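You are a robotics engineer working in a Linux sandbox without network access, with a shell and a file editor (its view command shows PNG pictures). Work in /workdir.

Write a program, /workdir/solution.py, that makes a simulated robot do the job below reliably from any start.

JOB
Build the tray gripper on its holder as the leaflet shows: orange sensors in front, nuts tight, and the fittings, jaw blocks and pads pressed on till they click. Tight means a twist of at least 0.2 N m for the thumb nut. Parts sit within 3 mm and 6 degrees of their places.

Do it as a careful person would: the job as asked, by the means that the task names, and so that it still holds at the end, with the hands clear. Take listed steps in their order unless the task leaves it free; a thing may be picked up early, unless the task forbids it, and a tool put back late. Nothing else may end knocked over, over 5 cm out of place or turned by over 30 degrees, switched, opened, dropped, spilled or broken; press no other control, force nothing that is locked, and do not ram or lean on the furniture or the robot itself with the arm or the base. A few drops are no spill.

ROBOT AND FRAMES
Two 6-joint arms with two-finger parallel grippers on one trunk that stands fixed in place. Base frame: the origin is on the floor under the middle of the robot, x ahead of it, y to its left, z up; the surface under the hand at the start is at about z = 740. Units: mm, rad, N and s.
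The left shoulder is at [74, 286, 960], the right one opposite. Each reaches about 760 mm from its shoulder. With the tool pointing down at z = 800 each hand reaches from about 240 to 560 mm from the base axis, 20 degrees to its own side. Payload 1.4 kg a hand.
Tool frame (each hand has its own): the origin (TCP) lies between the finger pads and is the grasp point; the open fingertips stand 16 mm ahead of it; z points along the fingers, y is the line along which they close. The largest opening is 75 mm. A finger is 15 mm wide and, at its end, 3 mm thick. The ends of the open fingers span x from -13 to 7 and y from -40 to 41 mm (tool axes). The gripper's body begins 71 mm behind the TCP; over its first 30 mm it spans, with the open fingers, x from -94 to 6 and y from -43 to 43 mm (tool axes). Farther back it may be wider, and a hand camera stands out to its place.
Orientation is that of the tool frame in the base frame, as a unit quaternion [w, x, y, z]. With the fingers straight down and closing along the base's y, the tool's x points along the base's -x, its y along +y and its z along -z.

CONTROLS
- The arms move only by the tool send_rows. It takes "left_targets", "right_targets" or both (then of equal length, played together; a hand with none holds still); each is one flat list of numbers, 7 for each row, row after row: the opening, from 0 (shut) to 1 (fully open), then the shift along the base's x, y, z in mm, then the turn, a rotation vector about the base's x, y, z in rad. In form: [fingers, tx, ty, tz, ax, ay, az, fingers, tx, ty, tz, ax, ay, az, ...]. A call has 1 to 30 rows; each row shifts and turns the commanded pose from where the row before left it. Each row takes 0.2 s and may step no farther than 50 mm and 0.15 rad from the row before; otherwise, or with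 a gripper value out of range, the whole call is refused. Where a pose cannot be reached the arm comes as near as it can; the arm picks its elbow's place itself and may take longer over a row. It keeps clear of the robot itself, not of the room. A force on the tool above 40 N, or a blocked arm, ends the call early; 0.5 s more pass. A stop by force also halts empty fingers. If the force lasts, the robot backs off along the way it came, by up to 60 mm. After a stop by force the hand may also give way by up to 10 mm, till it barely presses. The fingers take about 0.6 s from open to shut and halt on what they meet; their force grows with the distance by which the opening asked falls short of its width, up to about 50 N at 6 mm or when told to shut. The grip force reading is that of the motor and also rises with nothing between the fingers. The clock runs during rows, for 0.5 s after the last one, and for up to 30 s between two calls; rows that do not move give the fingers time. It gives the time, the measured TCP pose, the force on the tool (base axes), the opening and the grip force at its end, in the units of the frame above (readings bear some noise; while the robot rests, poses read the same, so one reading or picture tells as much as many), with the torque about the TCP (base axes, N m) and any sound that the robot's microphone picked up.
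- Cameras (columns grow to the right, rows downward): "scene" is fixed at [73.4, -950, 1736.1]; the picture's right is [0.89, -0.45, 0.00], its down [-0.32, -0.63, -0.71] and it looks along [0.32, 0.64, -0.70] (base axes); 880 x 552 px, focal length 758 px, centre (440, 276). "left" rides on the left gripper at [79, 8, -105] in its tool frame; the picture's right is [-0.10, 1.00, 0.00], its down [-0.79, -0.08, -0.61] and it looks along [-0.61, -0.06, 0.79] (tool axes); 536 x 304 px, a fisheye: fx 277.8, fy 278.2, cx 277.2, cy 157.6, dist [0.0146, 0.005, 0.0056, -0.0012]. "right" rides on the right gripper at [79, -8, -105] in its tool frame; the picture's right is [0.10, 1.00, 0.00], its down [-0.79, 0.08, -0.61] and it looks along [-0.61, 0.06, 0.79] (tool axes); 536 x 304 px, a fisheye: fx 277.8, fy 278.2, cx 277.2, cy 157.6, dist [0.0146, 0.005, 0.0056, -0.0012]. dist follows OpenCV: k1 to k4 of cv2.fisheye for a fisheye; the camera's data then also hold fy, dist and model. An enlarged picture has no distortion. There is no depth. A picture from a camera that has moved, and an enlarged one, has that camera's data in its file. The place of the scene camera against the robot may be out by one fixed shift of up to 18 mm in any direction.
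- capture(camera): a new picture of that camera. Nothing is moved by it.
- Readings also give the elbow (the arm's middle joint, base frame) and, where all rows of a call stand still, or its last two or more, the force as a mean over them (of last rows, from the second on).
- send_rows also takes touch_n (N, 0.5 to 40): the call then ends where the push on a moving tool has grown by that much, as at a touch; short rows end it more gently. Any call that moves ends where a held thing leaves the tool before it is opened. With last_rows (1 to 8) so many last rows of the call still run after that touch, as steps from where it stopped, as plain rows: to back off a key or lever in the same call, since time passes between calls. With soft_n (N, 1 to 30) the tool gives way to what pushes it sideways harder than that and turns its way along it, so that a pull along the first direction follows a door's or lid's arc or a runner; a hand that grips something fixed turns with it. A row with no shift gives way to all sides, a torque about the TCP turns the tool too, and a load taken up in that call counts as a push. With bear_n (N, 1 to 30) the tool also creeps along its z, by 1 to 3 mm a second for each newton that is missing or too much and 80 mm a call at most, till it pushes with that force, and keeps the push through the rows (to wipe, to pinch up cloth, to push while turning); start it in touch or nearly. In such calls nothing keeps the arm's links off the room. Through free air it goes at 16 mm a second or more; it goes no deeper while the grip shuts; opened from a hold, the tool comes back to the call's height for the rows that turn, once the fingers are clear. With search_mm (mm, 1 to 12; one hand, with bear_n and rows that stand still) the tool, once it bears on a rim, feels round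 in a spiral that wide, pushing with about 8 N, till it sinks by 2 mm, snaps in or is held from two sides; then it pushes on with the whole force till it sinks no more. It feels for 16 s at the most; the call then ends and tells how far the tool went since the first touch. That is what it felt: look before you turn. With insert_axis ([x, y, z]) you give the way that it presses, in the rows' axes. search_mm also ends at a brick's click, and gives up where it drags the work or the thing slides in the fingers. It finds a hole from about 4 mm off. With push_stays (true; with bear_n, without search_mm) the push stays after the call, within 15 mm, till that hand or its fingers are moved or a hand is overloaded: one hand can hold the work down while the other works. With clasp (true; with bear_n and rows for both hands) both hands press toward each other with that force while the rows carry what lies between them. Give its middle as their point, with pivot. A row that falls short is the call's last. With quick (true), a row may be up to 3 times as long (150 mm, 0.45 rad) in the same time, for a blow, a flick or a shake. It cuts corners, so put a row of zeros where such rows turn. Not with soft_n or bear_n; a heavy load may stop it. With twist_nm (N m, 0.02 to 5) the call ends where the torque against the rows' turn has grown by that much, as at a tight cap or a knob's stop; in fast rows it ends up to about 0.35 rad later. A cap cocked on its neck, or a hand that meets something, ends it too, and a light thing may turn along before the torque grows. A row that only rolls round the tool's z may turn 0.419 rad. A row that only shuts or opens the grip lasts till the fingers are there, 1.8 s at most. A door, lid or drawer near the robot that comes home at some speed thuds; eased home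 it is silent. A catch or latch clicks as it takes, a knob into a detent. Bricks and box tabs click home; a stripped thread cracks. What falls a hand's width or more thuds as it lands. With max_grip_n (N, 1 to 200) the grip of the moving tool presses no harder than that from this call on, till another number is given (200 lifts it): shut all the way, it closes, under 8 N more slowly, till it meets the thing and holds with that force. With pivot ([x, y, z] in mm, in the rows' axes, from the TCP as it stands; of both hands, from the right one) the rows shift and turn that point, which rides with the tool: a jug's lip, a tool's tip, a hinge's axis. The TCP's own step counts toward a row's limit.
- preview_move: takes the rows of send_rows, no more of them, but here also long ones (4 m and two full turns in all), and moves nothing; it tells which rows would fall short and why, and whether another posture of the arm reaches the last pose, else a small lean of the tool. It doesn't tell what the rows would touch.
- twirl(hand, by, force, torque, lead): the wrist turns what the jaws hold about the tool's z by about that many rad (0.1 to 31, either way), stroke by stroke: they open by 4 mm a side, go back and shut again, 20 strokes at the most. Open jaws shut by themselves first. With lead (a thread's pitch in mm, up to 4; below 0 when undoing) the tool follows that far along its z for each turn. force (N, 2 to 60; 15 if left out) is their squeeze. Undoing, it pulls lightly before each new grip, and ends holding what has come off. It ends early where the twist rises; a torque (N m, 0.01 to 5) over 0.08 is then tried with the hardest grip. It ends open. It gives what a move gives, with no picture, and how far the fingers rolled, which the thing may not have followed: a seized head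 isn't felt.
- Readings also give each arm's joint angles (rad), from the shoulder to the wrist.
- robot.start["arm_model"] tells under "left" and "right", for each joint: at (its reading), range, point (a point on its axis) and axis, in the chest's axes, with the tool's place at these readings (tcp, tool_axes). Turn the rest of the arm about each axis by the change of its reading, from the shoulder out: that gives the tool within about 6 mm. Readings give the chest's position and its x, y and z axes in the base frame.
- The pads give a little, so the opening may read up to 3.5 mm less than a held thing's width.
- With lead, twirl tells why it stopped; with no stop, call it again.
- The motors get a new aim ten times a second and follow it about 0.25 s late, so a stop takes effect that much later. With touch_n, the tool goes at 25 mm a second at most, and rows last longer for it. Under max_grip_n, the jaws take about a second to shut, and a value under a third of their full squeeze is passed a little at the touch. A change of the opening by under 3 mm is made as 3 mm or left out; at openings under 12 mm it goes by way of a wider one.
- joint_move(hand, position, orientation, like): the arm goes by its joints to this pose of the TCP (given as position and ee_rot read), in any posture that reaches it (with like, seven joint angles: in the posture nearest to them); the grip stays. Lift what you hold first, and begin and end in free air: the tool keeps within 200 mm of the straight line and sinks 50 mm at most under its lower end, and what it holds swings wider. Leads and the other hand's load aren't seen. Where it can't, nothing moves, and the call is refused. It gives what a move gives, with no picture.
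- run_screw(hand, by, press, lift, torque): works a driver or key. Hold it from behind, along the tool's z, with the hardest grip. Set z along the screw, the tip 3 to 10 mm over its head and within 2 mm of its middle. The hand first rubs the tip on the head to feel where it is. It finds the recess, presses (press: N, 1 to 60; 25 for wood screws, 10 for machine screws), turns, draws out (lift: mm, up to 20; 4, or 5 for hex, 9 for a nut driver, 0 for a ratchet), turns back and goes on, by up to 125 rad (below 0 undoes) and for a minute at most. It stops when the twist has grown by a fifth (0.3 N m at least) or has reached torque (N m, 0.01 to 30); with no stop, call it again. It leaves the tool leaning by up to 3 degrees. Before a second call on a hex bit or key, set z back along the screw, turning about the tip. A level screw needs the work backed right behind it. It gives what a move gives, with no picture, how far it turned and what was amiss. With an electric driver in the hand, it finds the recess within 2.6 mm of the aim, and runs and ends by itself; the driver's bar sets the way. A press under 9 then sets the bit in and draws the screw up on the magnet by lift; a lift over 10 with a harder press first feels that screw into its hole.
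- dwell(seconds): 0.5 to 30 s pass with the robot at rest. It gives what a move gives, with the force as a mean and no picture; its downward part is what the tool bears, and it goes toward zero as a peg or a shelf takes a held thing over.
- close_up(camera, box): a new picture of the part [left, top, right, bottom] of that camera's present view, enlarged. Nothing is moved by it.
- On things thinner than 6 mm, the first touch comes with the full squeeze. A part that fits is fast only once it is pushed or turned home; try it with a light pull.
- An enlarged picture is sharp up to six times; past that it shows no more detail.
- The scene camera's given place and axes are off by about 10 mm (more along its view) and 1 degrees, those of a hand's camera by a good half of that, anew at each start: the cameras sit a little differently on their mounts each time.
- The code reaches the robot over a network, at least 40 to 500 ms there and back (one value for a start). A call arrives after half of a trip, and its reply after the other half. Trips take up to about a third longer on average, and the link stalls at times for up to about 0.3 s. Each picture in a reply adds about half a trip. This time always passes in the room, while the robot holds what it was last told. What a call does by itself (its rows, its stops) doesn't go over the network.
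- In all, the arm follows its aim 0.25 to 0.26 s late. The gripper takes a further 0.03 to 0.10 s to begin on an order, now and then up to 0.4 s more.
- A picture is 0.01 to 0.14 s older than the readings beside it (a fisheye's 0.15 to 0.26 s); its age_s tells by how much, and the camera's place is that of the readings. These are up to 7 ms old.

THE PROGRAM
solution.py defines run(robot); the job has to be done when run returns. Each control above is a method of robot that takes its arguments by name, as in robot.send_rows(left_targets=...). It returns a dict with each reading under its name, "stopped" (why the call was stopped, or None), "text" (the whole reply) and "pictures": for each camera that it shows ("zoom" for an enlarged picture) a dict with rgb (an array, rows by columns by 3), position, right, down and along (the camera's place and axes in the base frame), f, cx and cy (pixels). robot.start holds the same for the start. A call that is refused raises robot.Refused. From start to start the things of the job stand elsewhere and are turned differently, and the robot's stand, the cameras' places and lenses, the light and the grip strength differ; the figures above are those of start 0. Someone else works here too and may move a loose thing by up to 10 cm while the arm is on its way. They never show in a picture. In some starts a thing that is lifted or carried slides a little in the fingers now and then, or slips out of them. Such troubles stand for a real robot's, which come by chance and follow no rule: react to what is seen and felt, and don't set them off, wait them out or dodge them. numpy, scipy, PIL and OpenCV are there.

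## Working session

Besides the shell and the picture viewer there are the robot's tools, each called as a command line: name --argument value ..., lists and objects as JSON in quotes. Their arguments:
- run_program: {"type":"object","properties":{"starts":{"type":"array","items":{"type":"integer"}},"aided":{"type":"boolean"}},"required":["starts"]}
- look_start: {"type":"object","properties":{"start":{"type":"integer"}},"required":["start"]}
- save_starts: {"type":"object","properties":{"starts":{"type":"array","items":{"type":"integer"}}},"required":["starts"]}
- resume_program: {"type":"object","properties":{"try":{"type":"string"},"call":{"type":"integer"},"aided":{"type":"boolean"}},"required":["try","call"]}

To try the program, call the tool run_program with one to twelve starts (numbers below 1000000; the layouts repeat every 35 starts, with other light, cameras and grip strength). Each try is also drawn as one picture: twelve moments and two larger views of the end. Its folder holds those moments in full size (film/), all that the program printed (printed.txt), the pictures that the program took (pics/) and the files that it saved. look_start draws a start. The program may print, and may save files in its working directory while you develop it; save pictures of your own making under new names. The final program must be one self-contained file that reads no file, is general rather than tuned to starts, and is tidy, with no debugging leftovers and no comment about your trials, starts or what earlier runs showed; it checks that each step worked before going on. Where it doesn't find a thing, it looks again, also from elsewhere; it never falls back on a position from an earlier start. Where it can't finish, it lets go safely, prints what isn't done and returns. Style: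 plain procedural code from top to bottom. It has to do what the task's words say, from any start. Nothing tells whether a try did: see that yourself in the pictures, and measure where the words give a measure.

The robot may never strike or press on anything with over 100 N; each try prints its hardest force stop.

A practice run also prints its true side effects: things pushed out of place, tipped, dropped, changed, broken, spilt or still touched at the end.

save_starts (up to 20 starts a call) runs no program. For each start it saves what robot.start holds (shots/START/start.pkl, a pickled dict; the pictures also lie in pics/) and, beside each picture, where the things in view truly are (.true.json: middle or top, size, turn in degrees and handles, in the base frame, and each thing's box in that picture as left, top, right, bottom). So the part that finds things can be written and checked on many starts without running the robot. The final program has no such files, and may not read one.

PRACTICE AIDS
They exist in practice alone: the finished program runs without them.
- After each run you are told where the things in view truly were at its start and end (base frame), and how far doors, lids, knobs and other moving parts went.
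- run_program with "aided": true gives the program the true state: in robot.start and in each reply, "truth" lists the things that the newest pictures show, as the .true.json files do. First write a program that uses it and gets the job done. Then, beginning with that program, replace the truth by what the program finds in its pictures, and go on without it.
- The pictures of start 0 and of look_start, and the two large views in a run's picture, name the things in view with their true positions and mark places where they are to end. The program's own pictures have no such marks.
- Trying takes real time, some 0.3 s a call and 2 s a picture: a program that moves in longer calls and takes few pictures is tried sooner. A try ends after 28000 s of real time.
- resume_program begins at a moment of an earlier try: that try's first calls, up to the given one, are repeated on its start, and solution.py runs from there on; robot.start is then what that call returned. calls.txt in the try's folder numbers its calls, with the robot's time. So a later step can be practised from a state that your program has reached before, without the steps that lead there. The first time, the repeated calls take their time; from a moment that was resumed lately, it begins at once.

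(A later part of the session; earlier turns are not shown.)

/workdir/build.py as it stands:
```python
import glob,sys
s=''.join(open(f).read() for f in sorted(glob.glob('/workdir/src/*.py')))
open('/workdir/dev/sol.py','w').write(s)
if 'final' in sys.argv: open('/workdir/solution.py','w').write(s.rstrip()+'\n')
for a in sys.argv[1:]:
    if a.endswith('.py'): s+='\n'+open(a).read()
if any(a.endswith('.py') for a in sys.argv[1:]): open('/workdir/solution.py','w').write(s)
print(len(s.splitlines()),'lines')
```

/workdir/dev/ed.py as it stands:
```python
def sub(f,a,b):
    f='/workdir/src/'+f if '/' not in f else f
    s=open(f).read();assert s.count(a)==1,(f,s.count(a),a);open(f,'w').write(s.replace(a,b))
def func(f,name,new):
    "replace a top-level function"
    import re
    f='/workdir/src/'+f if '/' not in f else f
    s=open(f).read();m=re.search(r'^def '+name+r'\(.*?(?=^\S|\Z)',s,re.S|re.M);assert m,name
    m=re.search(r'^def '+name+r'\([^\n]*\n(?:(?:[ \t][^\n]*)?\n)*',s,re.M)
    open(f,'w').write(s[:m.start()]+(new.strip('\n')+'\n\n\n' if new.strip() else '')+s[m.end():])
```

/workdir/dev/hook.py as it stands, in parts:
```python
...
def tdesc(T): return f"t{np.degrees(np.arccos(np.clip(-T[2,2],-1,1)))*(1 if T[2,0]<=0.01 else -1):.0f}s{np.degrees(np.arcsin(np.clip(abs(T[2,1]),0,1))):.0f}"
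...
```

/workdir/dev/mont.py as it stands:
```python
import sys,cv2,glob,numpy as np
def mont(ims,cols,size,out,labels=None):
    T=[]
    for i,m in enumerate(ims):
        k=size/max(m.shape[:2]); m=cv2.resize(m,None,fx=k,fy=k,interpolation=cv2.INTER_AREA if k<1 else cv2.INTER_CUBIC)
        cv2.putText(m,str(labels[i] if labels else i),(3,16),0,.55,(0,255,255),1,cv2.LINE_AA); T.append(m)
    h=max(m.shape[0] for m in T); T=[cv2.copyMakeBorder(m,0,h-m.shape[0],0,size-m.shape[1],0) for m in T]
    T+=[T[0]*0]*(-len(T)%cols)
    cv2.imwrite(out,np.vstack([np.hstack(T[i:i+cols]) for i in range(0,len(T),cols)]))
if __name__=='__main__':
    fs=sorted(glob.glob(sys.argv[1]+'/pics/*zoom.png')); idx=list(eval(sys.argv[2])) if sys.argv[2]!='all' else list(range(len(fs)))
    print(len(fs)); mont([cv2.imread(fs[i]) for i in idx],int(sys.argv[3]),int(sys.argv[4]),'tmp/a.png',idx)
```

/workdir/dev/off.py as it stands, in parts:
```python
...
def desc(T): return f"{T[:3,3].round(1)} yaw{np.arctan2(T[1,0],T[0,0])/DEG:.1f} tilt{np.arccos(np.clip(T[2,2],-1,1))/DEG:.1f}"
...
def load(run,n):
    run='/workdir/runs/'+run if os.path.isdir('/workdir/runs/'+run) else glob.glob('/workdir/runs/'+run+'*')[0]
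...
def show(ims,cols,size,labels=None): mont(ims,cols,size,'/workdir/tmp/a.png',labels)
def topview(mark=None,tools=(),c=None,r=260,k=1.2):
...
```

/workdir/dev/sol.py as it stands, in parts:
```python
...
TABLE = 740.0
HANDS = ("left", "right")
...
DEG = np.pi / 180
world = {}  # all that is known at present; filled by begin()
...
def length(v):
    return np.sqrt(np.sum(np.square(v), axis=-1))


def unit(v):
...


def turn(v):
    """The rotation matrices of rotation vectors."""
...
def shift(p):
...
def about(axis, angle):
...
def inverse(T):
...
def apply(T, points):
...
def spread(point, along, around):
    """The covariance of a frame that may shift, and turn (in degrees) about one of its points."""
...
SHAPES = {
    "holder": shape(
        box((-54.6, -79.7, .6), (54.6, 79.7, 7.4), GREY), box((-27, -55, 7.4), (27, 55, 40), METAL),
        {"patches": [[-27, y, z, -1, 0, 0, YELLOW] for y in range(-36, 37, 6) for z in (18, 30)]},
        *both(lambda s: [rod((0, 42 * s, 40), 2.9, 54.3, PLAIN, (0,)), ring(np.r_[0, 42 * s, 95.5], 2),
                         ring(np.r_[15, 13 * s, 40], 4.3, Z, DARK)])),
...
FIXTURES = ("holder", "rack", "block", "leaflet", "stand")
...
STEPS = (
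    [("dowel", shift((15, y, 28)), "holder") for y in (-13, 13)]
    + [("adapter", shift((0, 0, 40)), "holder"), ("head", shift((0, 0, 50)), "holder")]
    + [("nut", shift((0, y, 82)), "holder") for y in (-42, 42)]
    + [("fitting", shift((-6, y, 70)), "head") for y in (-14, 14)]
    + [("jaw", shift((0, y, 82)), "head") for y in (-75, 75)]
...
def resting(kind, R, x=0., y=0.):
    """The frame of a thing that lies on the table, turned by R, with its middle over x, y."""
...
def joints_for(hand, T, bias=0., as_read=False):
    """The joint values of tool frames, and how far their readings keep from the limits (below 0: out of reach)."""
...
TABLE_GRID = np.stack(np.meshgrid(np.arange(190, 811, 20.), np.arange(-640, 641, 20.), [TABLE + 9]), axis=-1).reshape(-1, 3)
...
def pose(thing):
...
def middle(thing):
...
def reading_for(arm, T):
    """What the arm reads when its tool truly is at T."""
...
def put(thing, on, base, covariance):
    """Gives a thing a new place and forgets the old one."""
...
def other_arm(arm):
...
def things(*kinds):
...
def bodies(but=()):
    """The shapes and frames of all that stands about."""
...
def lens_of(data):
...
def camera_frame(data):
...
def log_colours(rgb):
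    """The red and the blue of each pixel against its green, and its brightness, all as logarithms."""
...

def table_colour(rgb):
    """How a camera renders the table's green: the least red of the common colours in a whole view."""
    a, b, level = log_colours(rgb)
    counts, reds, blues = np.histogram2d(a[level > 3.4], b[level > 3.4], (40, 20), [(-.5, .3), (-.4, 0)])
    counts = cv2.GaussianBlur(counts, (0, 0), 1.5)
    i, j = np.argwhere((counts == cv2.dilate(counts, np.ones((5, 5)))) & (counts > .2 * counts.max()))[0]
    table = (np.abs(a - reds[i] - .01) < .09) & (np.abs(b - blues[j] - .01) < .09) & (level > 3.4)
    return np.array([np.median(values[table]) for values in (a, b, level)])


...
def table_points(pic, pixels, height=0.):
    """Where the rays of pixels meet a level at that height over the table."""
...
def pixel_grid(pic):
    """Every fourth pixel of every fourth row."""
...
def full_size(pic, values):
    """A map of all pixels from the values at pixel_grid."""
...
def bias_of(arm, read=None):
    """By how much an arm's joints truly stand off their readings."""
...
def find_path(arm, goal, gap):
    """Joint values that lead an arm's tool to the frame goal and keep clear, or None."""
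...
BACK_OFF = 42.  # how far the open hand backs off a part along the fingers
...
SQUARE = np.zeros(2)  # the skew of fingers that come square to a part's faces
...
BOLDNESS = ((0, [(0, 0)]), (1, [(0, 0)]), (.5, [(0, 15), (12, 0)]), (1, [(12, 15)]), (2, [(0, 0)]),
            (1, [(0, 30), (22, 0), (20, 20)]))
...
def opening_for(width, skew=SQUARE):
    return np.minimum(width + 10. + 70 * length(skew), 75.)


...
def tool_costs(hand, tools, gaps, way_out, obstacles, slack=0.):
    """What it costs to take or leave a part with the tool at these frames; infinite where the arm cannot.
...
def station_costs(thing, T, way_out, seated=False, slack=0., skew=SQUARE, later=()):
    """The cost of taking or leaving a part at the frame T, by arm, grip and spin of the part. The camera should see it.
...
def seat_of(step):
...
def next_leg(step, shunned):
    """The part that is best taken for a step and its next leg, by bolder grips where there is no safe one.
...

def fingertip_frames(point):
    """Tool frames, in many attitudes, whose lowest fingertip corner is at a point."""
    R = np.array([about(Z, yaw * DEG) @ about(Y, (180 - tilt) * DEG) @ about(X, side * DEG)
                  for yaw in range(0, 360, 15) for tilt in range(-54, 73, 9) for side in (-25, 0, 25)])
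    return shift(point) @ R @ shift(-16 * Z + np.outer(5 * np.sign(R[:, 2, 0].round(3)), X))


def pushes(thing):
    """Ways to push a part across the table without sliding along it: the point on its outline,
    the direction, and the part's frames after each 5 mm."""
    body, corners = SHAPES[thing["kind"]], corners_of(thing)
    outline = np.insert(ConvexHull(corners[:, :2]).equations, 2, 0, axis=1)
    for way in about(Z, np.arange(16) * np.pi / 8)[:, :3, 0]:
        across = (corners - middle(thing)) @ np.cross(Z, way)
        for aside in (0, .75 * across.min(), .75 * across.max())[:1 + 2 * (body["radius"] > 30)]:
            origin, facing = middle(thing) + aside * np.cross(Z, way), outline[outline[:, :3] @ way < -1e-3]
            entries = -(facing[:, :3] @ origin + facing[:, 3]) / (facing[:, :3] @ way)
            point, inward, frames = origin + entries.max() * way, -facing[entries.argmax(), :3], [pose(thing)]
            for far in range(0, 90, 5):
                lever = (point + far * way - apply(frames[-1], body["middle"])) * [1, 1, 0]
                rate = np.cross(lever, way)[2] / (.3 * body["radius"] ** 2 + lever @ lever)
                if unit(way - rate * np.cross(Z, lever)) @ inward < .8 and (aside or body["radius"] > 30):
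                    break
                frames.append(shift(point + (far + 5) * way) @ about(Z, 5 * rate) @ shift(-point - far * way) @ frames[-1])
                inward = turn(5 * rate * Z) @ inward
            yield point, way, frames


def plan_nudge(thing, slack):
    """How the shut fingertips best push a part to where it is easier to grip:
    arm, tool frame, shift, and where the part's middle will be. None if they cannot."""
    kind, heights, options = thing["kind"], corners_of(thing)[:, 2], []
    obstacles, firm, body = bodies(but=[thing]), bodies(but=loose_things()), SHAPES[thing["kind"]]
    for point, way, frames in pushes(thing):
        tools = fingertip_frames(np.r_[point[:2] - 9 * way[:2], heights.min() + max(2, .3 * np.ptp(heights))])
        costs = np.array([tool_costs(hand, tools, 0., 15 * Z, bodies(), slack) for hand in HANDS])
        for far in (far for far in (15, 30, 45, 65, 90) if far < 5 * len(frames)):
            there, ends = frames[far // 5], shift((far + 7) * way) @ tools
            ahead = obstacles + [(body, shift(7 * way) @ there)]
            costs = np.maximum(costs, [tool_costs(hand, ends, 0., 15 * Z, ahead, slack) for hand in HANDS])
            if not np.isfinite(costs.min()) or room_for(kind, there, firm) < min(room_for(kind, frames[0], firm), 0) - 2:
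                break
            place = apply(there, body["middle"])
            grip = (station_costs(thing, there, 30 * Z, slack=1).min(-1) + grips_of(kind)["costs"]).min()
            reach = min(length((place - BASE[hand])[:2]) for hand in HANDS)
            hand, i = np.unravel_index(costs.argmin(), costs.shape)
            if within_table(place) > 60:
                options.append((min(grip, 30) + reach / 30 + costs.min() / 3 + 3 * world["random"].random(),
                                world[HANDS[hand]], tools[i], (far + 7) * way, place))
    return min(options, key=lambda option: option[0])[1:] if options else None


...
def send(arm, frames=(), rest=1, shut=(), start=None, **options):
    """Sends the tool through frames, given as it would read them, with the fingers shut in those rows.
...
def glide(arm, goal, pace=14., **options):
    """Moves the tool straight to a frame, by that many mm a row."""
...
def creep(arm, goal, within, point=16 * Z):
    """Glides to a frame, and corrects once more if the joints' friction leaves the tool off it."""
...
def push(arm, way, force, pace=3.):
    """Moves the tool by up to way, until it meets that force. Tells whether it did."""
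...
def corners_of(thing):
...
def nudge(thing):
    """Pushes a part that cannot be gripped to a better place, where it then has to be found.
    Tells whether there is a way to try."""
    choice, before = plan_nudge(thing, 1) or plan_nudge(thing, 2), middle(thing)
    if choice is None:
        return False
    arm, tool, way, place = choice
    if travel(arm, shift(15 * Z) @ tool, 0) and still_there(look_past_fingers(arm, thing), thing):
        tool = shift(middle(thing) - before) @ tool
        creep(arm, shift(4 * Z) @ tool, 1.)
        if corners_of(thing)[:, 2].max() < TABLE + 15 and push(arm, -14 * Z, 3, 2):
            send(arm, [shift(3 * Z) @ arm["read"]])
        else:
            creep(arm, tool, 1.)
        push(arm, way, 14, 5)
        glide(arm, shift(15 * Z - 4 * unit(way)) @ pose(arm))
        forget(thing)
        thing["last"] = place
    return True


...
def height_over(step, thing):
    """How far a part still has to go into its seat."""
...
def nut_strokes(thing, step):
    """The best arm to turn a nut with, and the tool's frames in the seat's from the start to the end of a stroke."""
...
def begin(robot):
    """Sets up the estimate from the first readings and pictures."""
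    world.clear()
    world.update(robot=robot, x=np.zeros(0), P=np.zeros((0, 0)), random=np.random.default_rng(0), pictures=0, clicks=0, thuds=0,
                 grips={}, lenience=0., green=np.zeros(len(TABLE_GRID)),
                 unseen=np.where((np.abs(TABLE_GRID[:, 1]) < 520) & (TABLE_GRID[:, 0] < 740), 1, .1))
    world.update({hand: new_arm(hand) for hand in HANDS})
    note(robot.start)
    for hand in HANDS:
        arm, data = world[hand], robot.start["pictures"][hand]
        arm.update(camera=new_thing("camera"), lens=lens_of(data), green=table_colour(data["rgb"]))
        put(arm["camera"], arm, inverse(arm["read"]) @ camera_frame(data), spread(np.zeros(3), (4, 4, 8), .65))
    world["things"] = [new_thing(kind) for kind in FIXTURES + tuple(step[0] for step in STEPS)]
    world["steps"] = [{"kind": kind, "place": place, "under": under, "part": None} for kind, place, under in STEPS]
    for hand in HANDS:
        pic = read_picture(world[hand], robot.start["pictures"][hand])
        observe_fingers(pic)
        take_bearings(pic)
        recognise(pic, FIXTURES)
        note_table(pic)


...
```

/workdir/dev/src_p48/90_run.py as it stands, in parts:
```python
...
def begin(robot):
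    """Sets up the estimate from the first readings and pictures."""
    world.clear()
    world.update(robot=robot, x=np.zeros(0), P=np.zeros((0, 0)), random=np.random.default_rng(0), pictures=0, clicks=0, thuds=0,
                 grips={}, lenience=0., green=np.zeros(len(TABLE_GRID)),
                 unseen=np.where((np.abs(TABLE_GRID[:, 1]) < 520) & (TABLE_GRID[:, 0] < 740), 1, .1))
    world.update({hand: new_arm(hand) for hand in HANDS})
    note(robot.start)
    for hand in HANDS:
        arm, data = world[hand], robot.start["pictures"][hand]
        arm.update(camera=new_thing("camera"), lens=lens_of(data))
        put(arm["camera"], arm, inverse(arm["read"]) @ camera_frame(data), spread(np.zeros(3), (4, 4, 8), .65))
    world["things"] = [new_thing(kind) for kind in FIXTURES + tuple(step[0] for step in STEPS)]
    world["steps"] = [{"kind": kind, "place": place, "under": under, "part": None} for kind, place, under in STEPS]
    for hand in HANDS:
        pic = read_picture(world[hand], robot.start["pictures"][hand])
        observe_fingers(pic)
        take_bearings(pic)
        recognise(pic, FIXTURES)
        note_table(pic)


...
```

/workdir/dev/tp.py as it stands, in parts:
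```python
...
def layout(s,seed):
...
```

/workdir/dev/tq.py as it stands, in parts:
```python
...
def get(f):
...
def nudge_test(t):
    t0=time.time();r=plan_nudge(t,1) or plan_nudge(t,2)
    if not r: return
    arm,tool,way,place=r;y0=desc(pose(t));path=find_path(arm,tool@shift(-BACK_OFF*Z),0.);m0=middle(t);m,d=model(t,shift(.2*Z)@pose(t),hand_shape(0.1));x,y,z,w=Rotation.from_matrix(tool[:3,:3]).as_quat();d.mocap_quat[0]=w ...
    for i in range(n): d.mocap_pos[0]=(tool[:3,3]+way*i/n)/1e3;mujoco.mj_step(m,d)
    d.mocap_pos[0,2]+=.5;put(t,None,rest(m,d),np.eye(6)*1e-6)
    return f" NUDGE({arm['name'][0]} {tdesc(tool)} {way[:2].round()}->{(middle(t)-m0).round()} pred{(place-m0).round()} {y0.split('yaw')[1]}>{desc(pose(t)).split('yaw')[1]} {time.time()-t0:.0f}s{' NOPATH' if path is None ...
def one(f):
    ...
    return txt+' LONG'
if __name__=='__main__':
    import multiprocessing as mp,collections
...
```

View /workdir/tmp/a.png

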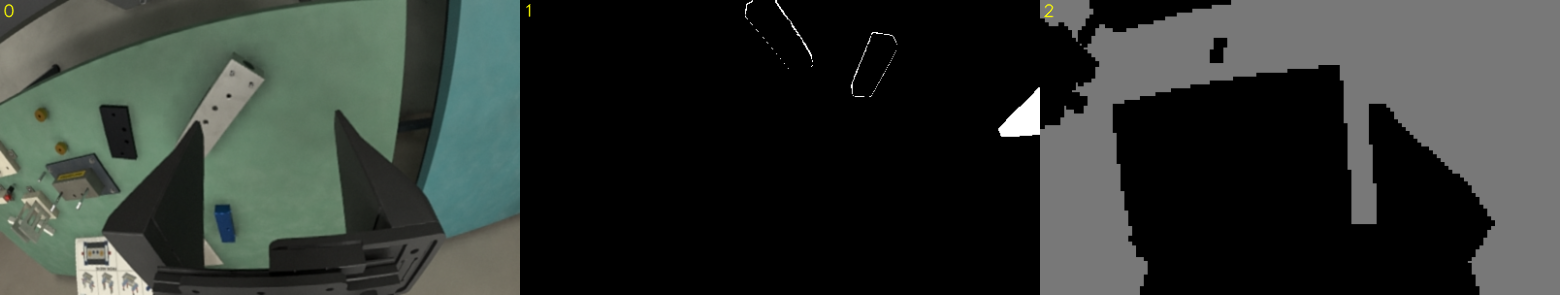

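```bash
cd /workdir/dev; grep -n "def table_points" -A22 ../src/50_vision.py; cat > g3.py <<'E'
from off import *
pic,rgb=load('030_start27',113)
step=[s for s in world['steps'] if s['kind']=='nut'][0];t=min(things('nut'),key=lambda t:length(middle(t)-seat_of(step)[:3,3]))
arm,tools=nut_strokes(t,step);print(arm['name'],len(tools),height_over(step,t),bias_of(arm))
for T in tools[[0,len(tools)//2,-1]]:
  for b in (BACK_OFF,0):
    G=seat_of(step)@shift(6*Z)@T@shift(-b*Z);R=reading_for(arm,G);q,m=joints_for(arm['name'],R,as_read=True);print(b,desc(G),q,round(float(m),3),'model margin',joints_for(arm['name'],G,bias_of(arm))[1].round(3))
G=seat_of(step)@shift(6*Z)@tools[0]@shift(-BACK_OFF*Z);print(find_path(arm,G,39));print(desc(pose(other_arm(arm))))
E
python3 g3.py; grep -h "leant\|TEXT" ../runs/028_*/log.txt | sed 's/^ *[0-9.]* c[0-9]* *//' | sed 's/[-0-9.]\+/N/g' | cut -c1-200 | sort | uniq -c | sort -rn | head -20
```

```text
362:def table_points(pic, pixels, height=0.):
363-    """Where the rays of pixels meet a level at that height over the table."""
364-    camera = pose(pic["arm"]["camera"])
365-    way = rays(pic, pixels) @ camera[:3, :3].T
366-    return camera[:3, 3] + way * ((TABLE + height - camera[2, 3]) / np.minimum(way[:, 2], -.05))[:, None]
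367-
368-
369-def note_table(pic):
370-    """Takes in where a whole view shows the table's top."""
371-    camera, points = pose(pic["arm"]["camera"]), TABLE_GRID * [1, 1, 0] + TABLE * Z
372-    pixels = project(pic, apply(inverse(camera), points))
373-    shown = inside(pic, pixels) & (length(points - camera[:3, 3]) < 650)
374-    shown &= ~hidden(camera[:3, 3], points, bodies() + hands_in(pic))
375-    world["green"] += shown * (2 * look_up(pic["colours"], 0, pixels, GREEN) - 1)
376-
377-
378-def pixel_grid(pic):
379-    """Every fourth pixel of every fourth row."""
380-    return np.stack(np.meshgrid(*(np.arange(1.5, size, 4.) for size in pic["size"])), axis=-1).reshape(-1, 2)
381-
382-
383-def full_size(pic, values):
384-    """A map of all pixels from the values at pixel_grid."""
right 21 6.0 [ 0.01  0.01 -0.    0.13 -0.    0.04]
42.0 [538.  -64.7 886.7] yaw-74.9 tilt153.0 [ 0.4   1.05  0.34  1.31  0.49 -1.45] 0.018 model margin 0.011
0 [533.  -46.3 849.3] yaw-74.9 tilt153.0 [ 0.44  1.03  0.52  1.13  0.49 -1.41] 0.318 model margin 0.318
42.0 [510.1 -53.2 886.7] yaw-149.9 tilt153.0 [ 0.52  0.61  1.14  0.54  0.02 -0.03] 0.932 model margin 0.93
0 [526.6 -43.7 849.3] yaw-149.9 tilt153.0 [ 0.52  0.73  1.1   0.46  0.02 -0.03] 0.904 model margin 0.904
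42.0 [514.  -23.3 886.7] yaw135.0 tilt153.0 [ 0.64  1.05  0.32  1.32 -0.45  1.37] -0.012 model margin -0.018
0 [527.5 -36.8 849.3] yaw135.0 tilt153.0 [ 0.6   1.03  0.51  1.14 -0.44  1.33] 0.308 model margin 0.307
[[ 0.53  0.84  0.73  1.02  0.02  0.01]
 [ 0.41  1.06  0.33  1.44  0.48 -1.41]]
[ 291.4  400.5 1011.9] yaw165.2 tilt129.4
    249 TEXT stops so far: N, the hardest at N N
     68 TEXT heard: snap
      4 TEXT the left tool went since the first touch: [N, N, N]
      4 TEXT heard: snap | stops so far: N, the hardest at N N
      1 TEXT the right tool went since the first touch: [N, N, N]
```

```bash
cd /workdir/dev; cat > sc.py <<'E'
# synthetic scenes: scene(hx,hy,step_no) -> step, thing (all other loose things removed)
from tq import *
def scene(hx,hy,no):
    g=world.get('grips',{});layout(5,0);world['grips']=g;world.pop('odds',None);world['unseen']=np.ones(len(TABLE_GRID));H=things('holder')[0];d=np.r_[hx,hy,TABLE]-pose(H)[:3,3]
    world['green']=1.*((TABLE_GRID[:,0]>hx-225)&(np.abs(TABLE_GRID[:,1]-hy)<560))
    for t in things(*FIXTURES): put(t,None,shift(d)@pose(t),np.eye(6)*1e-6)
    world['steps']=[{'kind':k,'place':p,'under':u,'part':None} for k,p,u in STEPS]
    for s in world['steps'][:no]:
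        t=next(t for t in world['things'] if t['kind']==s['kind'] and not t['done']);put(t,H,s['place'],np.eye(6)*1e-6);t['done']=True;s['part']=t
    kind=STEPS[no][0];t=next(t for t in world['things'] if t['kind']==kind and not t['done'])
    for o in world['things']:
        if o is not t and o['kind'] not in FIXTURES and not o['done'] and o['on'] is None: o['known']=False;o['last']=None
    t['last']=np.zeros(3)
    return {'kind':kind,'on':H,'seat':STEPS[no][1]},t
def lay(t,R,x,y): put(t,None,resting(t['kind'],R,x,y),np.eye(6)*1e-6)
def solve(step,t,n=6):
    txt='';t0=time.time()
    for _ in range(n):
        c=next_leg(step,0)
        if c is None:
            if r:=nudge_test(t): txt+=r;continue
            return txt+' NONE'
        t,p=c;arm=p['arm'];A=pose(t)@p['spin']@p['grip']
        return txt+f" {arm['name'][0]}[{p['cost']:.0f} w{p['width']:.0f} {tdesc(A)} sl{p['slack']} sk{p['skew'][0]/DEG:.0f},{p['skew'][1]/DEG:.0f}]"+(' NOPATH' if find_path(arm,A@shift(-BACK_OFF*Z),opening_for(p['width'],p['skew'])) is None else '')+f' {time.time()-t0:.0f}s'
    return txt+' LONG'
if __name__=='__main__':
    step,t=scene(530,100,19);lay(t,about(Z,7*DEG),746,-95);a=topview(t);print(solve(step,t))
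    step,t=scene(530,-50,11);lay(t,about(Z,(180+67-90)*DEG)@about(Y,90*DEG),643,-215);b=topview(t);print(solve(step,t))
    step,t=scene(530,-50,11);lay(t,about(Z,(180+30)*DEG)@about(Y,90*DEG),643,-215);c=topview(t);print(solve(step,t))
    show([a,b,c],3,500)
E
python3 sc.py; grep -h "look_at_seat" ../runs/028_*/log.txt | grep "<" | tail -0; for f in ../runs/028_*/log.txt; do awk '/> review/{r=1} r&&/> look_at_seat/{k=$6} r&&/< look_at_seat/{print k,$0} /< review/{r=0}' $f; done | grep "^pin\|^sensor\|^buffer" | sed 's/\[/ /; s/\]/ /' | awk '{print $1,$9}' | sort -k1,1 -k2,2n | awk '{a[$1]=a[$1]" "$2} END{for(k in a) print k,a[k]}'
```

```text
 NUDGE(r t50s17 [ -0. -22.]->[ 7. -8.  0.] pred[-0. -5.  0.] 7.0 tilt0.0>21.2 tilt0.1 2s) r[28 w16 t53s12 sl1 sk12,15] 3s
 NONE
 NONE
buffer  -0.3 0. 0. 0. 0. 0. 0. 0.1 0.1 0.1 0.1 0.1 0.1 0.1 0.1 0.1 0.1 0.1 0.1 0.2 0.2 0.2 0.2 0.2
sensor  -0.3 -0.3 -0.3 -0.2 -0.1 -0.1 -0.1 -0.1 -0.1 -0. 0. 0. 0. 0. 0. 0. 0.1 0.1 0.1 0.1 0.1 0.1 0.1 0.1
pin  0.3 0.3 0.4 0.4 0.4 0.4 0.5 0.5 0.5 0.5 0.6 0.6 0.6 0.7 0.8 0.8 0.8 0.8 1. 1. 1. 1.3 1.3 1.7
```

View /workdir/tmp/a.png

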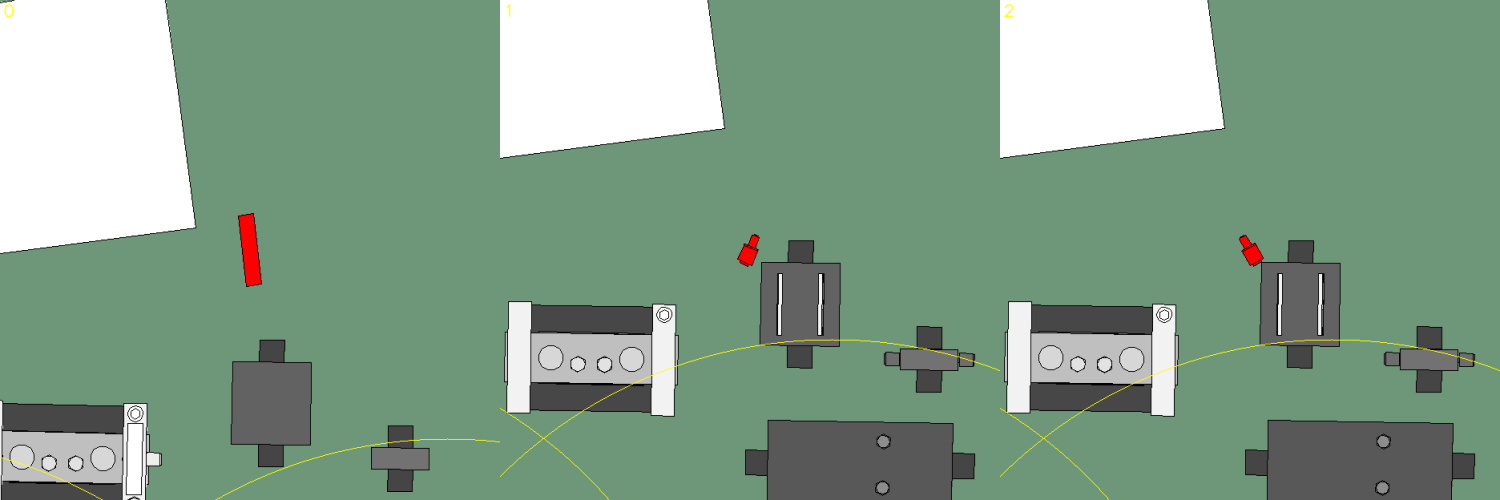

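```bash
cd /workdir/dev; cat > g4.py <<'E'
from sc import *
rnd=np.random.default_rng(0)
def dense(point,n=20000):
    R=about(Z,rnd.uniform(0,6.3,n))@about(Y,(180-rnd.uniform(-60,72,n))*DEG)@about(X,rnd.uniform(-65,65,n)*DEG)
    return shift(point) @ R @ shift(-16 * Z + np.outer(5 * np.sign(R[:, 2, 0].round(3)), X))
def probe(t):
    h=corners_of(t)[:,2]
    for point,way,frames in pushes(t):
        tools=dense(np.r_[point[:2]-9*way[:2],h.min()+max(2,.3*np.ptp(h))]);o=[]
        for sl in (1,2):
            c=tool_costs('right',tools,0.,15*Z,bodies(),sl);ok=np.isfinite(c);o.append(int(ok.sum()))
            for far in (15,30,45):
                if far<5*len(frames) and ok.any():
                    c2=tool_costs('right',shift((far+7)*way)@tools[ok],0.,15*Z,bodies([t])+[(SHAPES[t['kind']],shift(7*way)@frames[far//5])],sl);o.append(int(np.isfinite(c2).sum()))
            o.append('|')
        if o[0] or o[2]!='|' and o[2]: print(way[:2].round(2),(point-middle(t))[:2].round(),len(frames),*o,tdesc(tools[c.argmin()]))
step,t=scene(530,-50,11);lay(t,about(Z,(180+67-90)*DEG)@about(Y,90*DEG),643,-215);probe(t);print()
step,t=scene(530,100,19);lay(t,about(Z,7*DEG),750,-95);probe(t)
E
time python3 g4.py
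```

```text
[-0.71  0.71] [ 9. -9.] 19 1 0 0 0 | 2 0 0 0 | t34s27
[-0.92  0.38] [15. -6.] 19 0 | 1 0 0 0 | t39s20
[-1.  0.] [13.  0.] 19 2 0 0 0 | 6 0 0 0 | t37s23
[-0.92 -0.38] [9. 4.] 19 3 0 0 0 | 6 0 0 0 | t32s16
[-0.71 -0.71] [6. 6.] 19 2 0 0 0 | 3 0 0 0 | t34s15
[-0.38 -0.92] [3. 7.] 19 4 0 0 0 | 5 0 0 0 | t38s9
[-0. -1.] [0. 9.] 19 7 0 0 0 | 15 0 0 0 | t31s15
[ 0.38 -0.92] [-4. 11.] 19 4 0 0 0 | 6 0 0 0 | t27s11
[ 0.71 -0.71] [-12.  12.] 19 3 0 0 0 | 5 0 0 0 | t26s11
[ 0.92 -0.38] [-15.   6.] 19 1 0 0 0 | 3 0 0 0 | t27s7

[1. 0.] [-37.   0.] 19 309 127 39 3 | 367 157 60 9 | t-41s40
[1. 0.] [-36.  -9.] 19 353 160 61 6 | 402 192 83 15 | t-41s40
[0.92 0.38] [-28. -11.] 1 158 | 226 | t44s44
[0.92 0.38] [21. -5.] 1 9 | 10 | t58s58
[0.92 0.38] [-37.  -1.] 16 340 129 50 2 | 385 155 65 7 | t-43s39
[0.71 0.71] [-9. -9.] 1 52 | 76 | t48s48
[0.71 0.71] [26. -5.] 1 15 | 18 | t60s60
[0.71 0.71] [-37.  -6.] 9 341 156 73 | 401 190 91 | t-42s41
[0.38 0.92] [-4. -8.] 19 59 32 12 0 | 76 43 19 2 | t53s53
[0.38 0.92] [27. -5.] 1 5 | 7 | t64s57
[0.38 0.92] [-34. -12.] 1 294 | 385 | t41s41
[0. 1.] [ 0. -8.] 19 40 29 18 4 | 60 32 21 6 | t54s54
[0. 1.] [28. -5.] 4 10 0 | 14 0 | t62s61
[0. 1.] [-28. -12.] 6 158 80 | 244 135 | t42s42
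[-0.38  0.92] [ 3. -8.] 19 40 30 15 3 | 51 36 20 8 | t59s59
[-0.38  0.92] [32. -4.] 1 1 | 2 | t62s61
[-0.38  0.92] [-26. -11.] 3 83 | 128 | t48s48
[-0.71  0.71] [ 7. -7.] 1 21 | 29 | t59s58
[-0.71  0.71] [-25. -11.] 1 57 | 85 | t49s49
[-0.92  0.38] [15. -6.] 1 7 | 10 | t60s60
[-0.92  0.38] [-23. -11.] 1 38 | 56 | t51s51
[-1.  0.] [-10.  -9.] 1 8 | 19 | t57s57
[-0.92 -0.38] [-21.   5.] 1 0 | 2 | t53s49
[-0.71 -0.71] [9. 9.] 1 0 | 1 | t65s46
[-0.71 -0.71] [-26.   5.] 1 4 | 17 | t53s51
[-0.38 -0.92] [4. 8.] 19 5 3 3 3 | 10 4 4 4 | t62s56
[-0.38 -0.92] [-27.   5.] 1 29 | 52 | t47s47
[-0. -1.] [0. 8.] 19 12 12 12 12 | 23 23 23 23 | t59s54
[-0. -1.] [-28.   5.] 4 33 33 | 61 56 | t50s49
[ 0.38 -0.92] [-3.  8.] 19 14 14 14 9 | 31 29 29 24 | t57s51
[ 0.38 -0.92] [-32.   4.] 1 120 | 150 | t46s46
[ 0.71 -0.71] [-7.  7.] 1 10 | 18 | t53s52
[ 0.71 -0.71] [-37.   1.] 6 249 169 | 307 219 | t-42s41
[ 0.92 -0.38] [-15.   6.] 1 8 | 17 | t51s50
[ 0.92 -0.38] [-37.  -5.] 11 305 168 80 25 | 374 204 112 42 | t-43s43
real	0m12.650s
user	0m23.957s
sys	0m0.499s
```

```bash
cd /workdir/dev; cat > g5.py <<'E'
from sc import *
def rmax(step,t,R,test):
    lo,hi=560,800
    for _ in range(6):
        r=(lo+hi)/2;lay(t,R,60+r,-300)
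        if test(): lo=r
        else: hi=r
    return int(lo)
def can(t,slack,sizes):
    skews=np.unique([(a*l,b*y) for l,y in sizes for a in(-1,1) for b in(-1,1)],axis=0)*DEG
    return any(np.isfinite(station_costs(t,pose(t),30*Z,False,slack,s).min()) for s in skews)
step,t=scene(380,300,19)
for op in (None,lambda w,s=SQUARE:np.minimum(w+10.+22*abs(s[0])+70*abs(s[1]),75.),lambda w,s=SQUARE:np.minimum(w+10.+22*abs(s[0])+35*abs(s[1]),75.)):
  if op: sol.opening_for=op
  print('opening')
  for slack,sizes in (BOLDNESS[1:] if op is None else BOLDNESS[2:4]+BOLDNESS[5:])+((1,[(30,0)]),(1,[(30,15)]),(1,[(40,0)]),(1,[(35,30)])):
    print(slack,sizes,[rmax(step,t,about(Z,y*DEG),lambda:can(t,slack,sizes)) for y in (0,10,20,30,45,60,75,90)],flush=True)
E
time python3 g5.py
```

```text
opening
1 [(0, 0)] [702, 698, 691, 676, 642, 605, 560, 560]
0.5 [(0, 15), (12, 0)] [732, 736, 732, 725, 698, 653, 597, 575]
1 [(12, 15)] [732, 728, 721, 710, 698, 676, 638, 605]
2 [(0, 0)] [736, 732, 721, 706, 668, 616, 560, 560]
1 [(0, 30), (22, 0), (20, 20)] [683, 691, 698, 698, 687, 665, 635, 631]
1 [(30, 0)] [560, 560, 560, 560, 560, 560, 560, 560]
1 [(30, 15)] [560, 560, 560, 560, 560, 560, 560, 560]
1 [(40, 0)] [560, 560, 560, 560, 560, 560, 560, 560]
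1 [(35, 30)] [560, 560, 560, 560, 560, 560, 560, 560]
opening
0.5 [(0, 15), (12, 0)] [732, 736, 732, 725, 698, 653, 597, 575]
1 [(12, 15)] [732, 728, 721, 710, 698, 676, 638, 605]
1 [(0, 30), (22, 0), (20, 20)] [732, 740, 743, 740, 721, 687, 638, 631]
1 [(30, 0)] [620, 642, 661, 676, 683, 695, 668, 653]
1 [(30, 15)] [560, 560, 560, 560, 560, 560, 560, 560]
1 [(40, 0)] [560, 560, 560, 560, 560, 560, 560, 560]
1 [(35, 30)] [560, 560, 560, 560, 560, 560, 560, 560]
opening
0.5 [(0, 15), (12, 0)] [732, 736, 732, 725, 698, 653, 597, 575]
1 [(12, 15)] [732, 728, 721, 710, 698, 676, 638, 605]
1 [(0, 30), (22, 0), (20, 20)] [732, 740, 743, 740, 721, 706, 680, 650]
1 [(30, 0)] [620, 642, 661, 676, 683, 695, 668, 653]
1 [(30, 15)] [560, 560, 560, 560, 560, 560, 560, 560]
1 [(40, 0)] [560, 560, 560, 560, 560, 560, 560, 560]
1 [(35, 30)] [560, 560, 560, 560, 560, 560, 560, 560]
real	0m38.817s
user	0m40.922s
sys	0m0.044s
```

```bash
cd /workdir/dev; cat ed.py; cat > /tmp/p53.py <<'E'
from ed import *
# table colour from the table's middle only
func('50_vision','table_colour','''def table_colour(arm, rgb):
    """How a camera renders the table's green: the least red of the common colours that a whole view shows before the robot."""
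    a, b, level = log_colours(rgb)
    pic = {**arm["lens"], "arm": arm}
    points = table_points(pic, pixel_grid(pic))
    near = (full_size(pic, (np.abs(points[:, :2] - [480, 0]) < [250, 450]).all(1)) > 0) & (level > 3.4)
    counts, reds, blues = np.histogram2d(a[near], b[near], (40, 20), [(-.5, .3), (-.4, 0)])
    counts = cv2.GaussianBlur(counts, (0, 0), 1.5)
    i, j = np.argwhere((counts == cv2.dilate(counts, np.ones((5, 5)))) & (counts > .2 * counts.max()))[0]
    table = (np.abs(a - reds[i] - .01) < .09) & (np.abs(b - blues[j] - .01) < .09) & near
    return np.array([np.median(values[table]) for values in (a, b, level)])
''')
sub('90_run','''lens=lens_of(data), green=table_colour(data["rgb"]))
        put(arm["camera"], arm, inverse(arm["read"]) @ camera_frame(data), spread(np.zeros(3), (4, 4, 8), .65))
''','''lens=lens_of(data))
        put(arm["camera"], arm, inverse(arm["read"]) @ camera_frame(data), spread(np.zeros(3), (4, 4, 8), .65))
        arm["green"] = table_colour(arm, data["rgb"])
''')
# grips and pushes
sub('60_plan','np.minimum(width + 10. + 70 * length(skew), 75.)','np.minimum(width + 10. + np.abs(skew) @ [30, 55], 75.)')
func('60_plan','fingertip_frames','''def fingertip_frames(point):
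    """Tool frames, in many attitudes, whose lowest fingertip corner is at a point."""
    yaw, tilt, side = (angles.ravel() * DEG for angles in np.meshgrid(range(0, 360, 15), range(-54, 73, 9), range(-60, 61, 20)))
    R = about(Z, yaw) @ about(Y, np.pi - tilt) @ about(X, side)
    return shift(point) @ R @ shift(-16 * Z + np.outer(5 * np.sign(R[:, 2, 0].round(3)), X))
''')
func('60_plan','pushes','''def pushes(thing):
    """Ways to push a part across the table without sliding along it: where the fingertips start,
    the direction, and the part's frames after each 5 mm."""
    body, corners = SHAPES[thing["kind"]], corners_of(thing)
    outline = np.insert(ConvexHull(corners[:, :2]).equations, 2, 0, axis=1)
    height = corners[:, 2].min() + max(2, .3 * np.ptp(corners[:, 2]))
    for way in about(Z, np.arange(16) * np.pi / 8)[:, :3, 0]:
        across = (corners - middle(thing)) @ np.cross(Z, way)
        for aside in (0, .75 * across.min(), .75 * across.max())[:1 + 2 * (body["radius"] > 30)]:
            origin, facing = middle(thing) + aside * np.cross(Z, way), outline[outline[:, :3] @ way < -1e-3]
            entries = -(facing[:, :3] @ origin + facing[:, 3]) / (facing[:, :3] @ way)
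            point, inward, frames = origin + entries.max() * way, -facing[entries.argmax(), :3], [pose(thing)]
            for far in range(0, 90, 5):
                lever = (point + far * way - apply(frames[-1], body["middle"])) * [1, 1, 0]
                rate = np.cross(lever, way)[2] / (.3 * body["radius"] ** 2 + lever @ lever)
                if unit(way - rate * np.cross(Z, lever)) @ inward < .8 and (aside or body["radius"] > 30):
                    break
                frames.append(shift(point + (far + 5) * way) @ about(Z, 5 * rate) @ shift(-point - far * way) @ frames[-1])
                inward = turn(5 * rate * Z) @ inward
            yield np.r_[point[:2] - 9 * way[:2], height], way, frames


def drags(thing):
    """Ways to drag a part by pressing on the leading end of its top, given like the pushes."""
    corners = corners_of(thing)
    top = corners[corners[:, 2] > corners[:, 2].max() - 1]
    for way in about(Z, np.arange(16) * np.pi / 8)[:, :3, 0]:
        ahead = top[top @ way >= top.mean(0) @ way].mean(0) - top.mean(0)
        point = top.mean(0) + ahead * max(1 - 11 / (length(ahead) + 1), 0)
        yield np.r_[point[:2], top[:, 2].max() + 1.5], way, shift(np.outer(range(0, 95, 5), way)) @ pose(thing)
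''')
sub('60_plan','''    kind, heights, options = thing["kind"], corners_of(thing)[:, 2], []''','''    kind, options = thing["kind"], []''')
sub('60_plan','''    for point, way, frames in pushes(thing):
        tools = fingertip_frames(np.r_[point[:2] - 9 * way[:2], heights.min() + max(2, .3 * np.ptp(heights))])''','''    for point, way, frames in (*pushes(thing), *drags(thing)):
        tools = fingertip_frames(point)''')
sub('80_work','''        if corners_of(thing)[:, 2].max() < TABLE + 15 and push(arm, -14 * Z, 3, 2):
            send(arm, [shift(3 * Z) @ arm["read"]])
        else:
            creep(arm, tool, 1.)
        push(arm, way, 14, 5)
        glide(arm, shift(15 * Z - 4 * unit(way)) @ pose(arm))
''','''        if apply(tool, 16 * Z)[2] > corners_of(thing)[:, 2].max():
            push(arm, -12 * Z, 3, 2)
            send(arm, shift(np.linspace(-6 * Z, way - 8 * Z, int(length(way) / 5) + 1)) @ arm["read"])
            glide(arm, shift(25 * Z) @ pose(arm))
        else:
            if corners_of(thing)[:, 2].max() < TABLE + 15 and push(arm, -14 * Z, 3, 2):
                send(arm, [shift(3 * Z) @ arm["read"]])
            else:
                creep(arm, tool, 1.)
            push(arm, way, 14, 5)
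            glide(arm, shift(15 * Z - 4 * unit(way)) @ pose(arm))
''')
E
PYTHONPATH=.:$PYTHONPATH python3 /tmp/p53.py; cd ..; python3 build.py dev/hook.py; cd dev; cat > g1.py <<'E'
from off import *
from PIL import Image
import json
rows=[]
for d in sorted(glob.glob('/workdir/runs/02[6-9]_*'))+sorted(glob.glob('/workdir/shots/*')):
    g=[]
    for h in HANDS:
        data=json.load(open(f'{d}/pics/000_{h}.json'));data['rgb']=np.asarray(Image.open(f'{d}/pics/000_{h}.png').convert('RGB'))
        sol.pose=lambda c:camera_frame(data);g.append(table_colour({'lens':lens_of(data),'camera':0},data['rgb']))
    rows.append((os.path.basename(d),np.r_[g[0],g[1]].round(2)))
A=np.array([r[1] for r in rows]);print(A.mean(0),A.std(0))
for n,r in rows:
    if (np.abs(r-A.mean(0))>2.5*A.std(0)).any() or n.endswith('31'): print(n,r)
E
python3 g1.py; cat > g6.py <<'E'
from sc import *
step,t=scene(530,100,19)
for x,y,a in ((746,-95,7),(752,-95,7),(758,-95,4),(770,-95,10),(746,-95,90),(720,-300,80)):
    lay(t,about(Z,a*DEG),x,y);t0=time.time();c=next_leg(step,0);t1=time.time();r=plan_nudge(t,1)
    print(x,y,a,c and f"{c[1]['cost']:.0f} sl{c[1]['slack']} {(c[1]['skew']/DEG).round()}",r and (tdesc(r[1]),r[1][2,3].round(),r[2].round()),f'{t1-t0:.0f}s {time.time()-t1:.0f}s')
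E
python3 g6.py
```

```text
def sub(f,a,b):
    f='/workdir/src/'+f if '/' not in f else f
    s=open(f).read();assert s.count(a)==1,(f,s.count(a),a);open(f,'w').write(s.replace(a,b))
def func(f,name,new):
    "replace a top-level function"
    import re
    f='/workdir/src/'+f if '/' not in f else f
    s=open(f).read();m=re.search(r'^def '+name+r'\(.*?(?=^\S|\Z)',s,re.S|re.M);assert m,name
    m=re.search(r'^def '+name+r'\([^\n]*\n(?:(?:[ \t][^\n]*)?\n)*',s,re.M)
    open(f,'w').write(s[:m.start()]+(new.strip('\n')+'\n\n\n' if new.strip() else '')+s[m.end():])
2867 lines
746 -95 7 None ('t50s17', np.float64(759.0), array([ -0., -22.,   0.])) 1s 2s
752 -95 7 None None 0s 2s
758 -95 4 None None 0s 2s
770 -95 10 None None 0s 2s
746 -95 90 None None 0s 2s
720 -300 80 None ('t43s20', np.float64(760.0), array([ 0., 97.,  0.])) 0s 3sTraceback (most recent call last):
  File "/tmp/p53.py", line 3, in <module>
    func('50_vision','table_colour','''def table_colour(arm, rgb):
    ~~~~^^^^^^^^^^^^^^^^^^^^^^^^^^^^^^^^^^^^^^^^^^^^^^^^^^^^^^^^^^
        """How a camera renders the table's green: the least red of the common colours that a whole view shows before the robot."""
        ^^^^^^^^^^^^^^^^^^^^^^^^^^^^^^^^^^^^^^^^^^^^^^^^^^^^^^^^^^^^^^^^^^^^^^^^^^^^^^^^^^^^^^^^^^^^^^^^^^^^^^^^^^^^^^^^^^^^^^^^^^^
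    ...<8 lines>...
        return np.array([np.median(values[table]) for values in (a, b, level)])
        ^^^^^^^^^^^^^^^^^^^^^^^^^^^^^^^^^^^^^^^^^^^^^^^^^^^^^^^^^^^^^^^^^^^^^^^
    ''')
    ^^^^
  File "/workdir/dev/ed.py", line 8, in func
    s=open(f).read();m=re.search(r'^def '+name+r'\(.*?(?=^\S|\Z)',s,re.S|re.M);assert m,name
      ~~~~^^^
FileNotFoundError: [Errno 2] No such file or directory: '/workdir/src/50_vision'
Traceback (most recent call last):
  File "/workdir/dev/g1.py", line 9, in <module>
    sol.pose=lambda c:camera_frame(data);g.append(table_colour({'lens':lens_of(data),'camera':0},data['rgb']))
                                                  ~~~~~~~~~~~~^^^^^^^^^^^^^^^^^^^^^^^^^^^^^^^^^^^^^^^^^^^^^^^
TypeError: table_colour() takes 1 positional argument but 2 were given
```

```bash
cd /workdir/dev; sed -i "s/^    f='\/workdir\/src\/'+f if '\/' not in f else f/    f='\/workdir\/src\/'+f.removesuffix('.py')+'.py' if '\/' not in f else f/" ed.py; PYTHONPATH=.:$PYTHONPATH python3 /tmp/p53.py; cd ..; python3 build.py dev/hook.py; cd dev; python3 g1.py; python3 g6.py
```

```text
2887 lines
[-0.24 -0.17  4.63 -0.24 -0.18  4.6 ] [0.04 0.04 0.14 0.04 0.04 0.13]
026_start8 [-0.27 -0.13  4.35 -0.28 -0.12  4.24]
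027_start38 [-0.37 -0.11  4.68 -0.26 -0.17  4.58]
028_start42 [-0.35 -0.13  4.57 -0.35 -0.13  4.56]
029_start31 [-0.23 -0.19  4.71 -0.22 -0.19  4.72]
11 [-0.32 -0.12  4.72 -0.36 -0.09  4.64]
4 [-0.2  -0.22  4.26 -0.21 -0.19  4.57]
8 [-0.27 -0.13  4.35 -0.28 -0.12  4.24]
746 -95 7 None ('t-41s39', np.float64(773.0), array([-69., -69.,   0.])) 1s 3s
752 -95 7 None ('t-41s39', np.float64(773.0), array([-67., -28.,   0.])) 0s 3s
758 -95 4 None ('t57s27', np.float64(772.0), array([-69., -69.,   0.])) 0s 3s
770 -95 10 None ('t62s55', np.float64(769.0), array([-69., -69.,   0.])) 0s 2s
746 -95 90 None ('t60s60', np.float64(768.0), array([-69., -69.,   0.])) 0s 3s
720 -300 80 None ('t-41s39', np.float64(758.0), array([ 0., 97.,  0.])) 0s 4s
```

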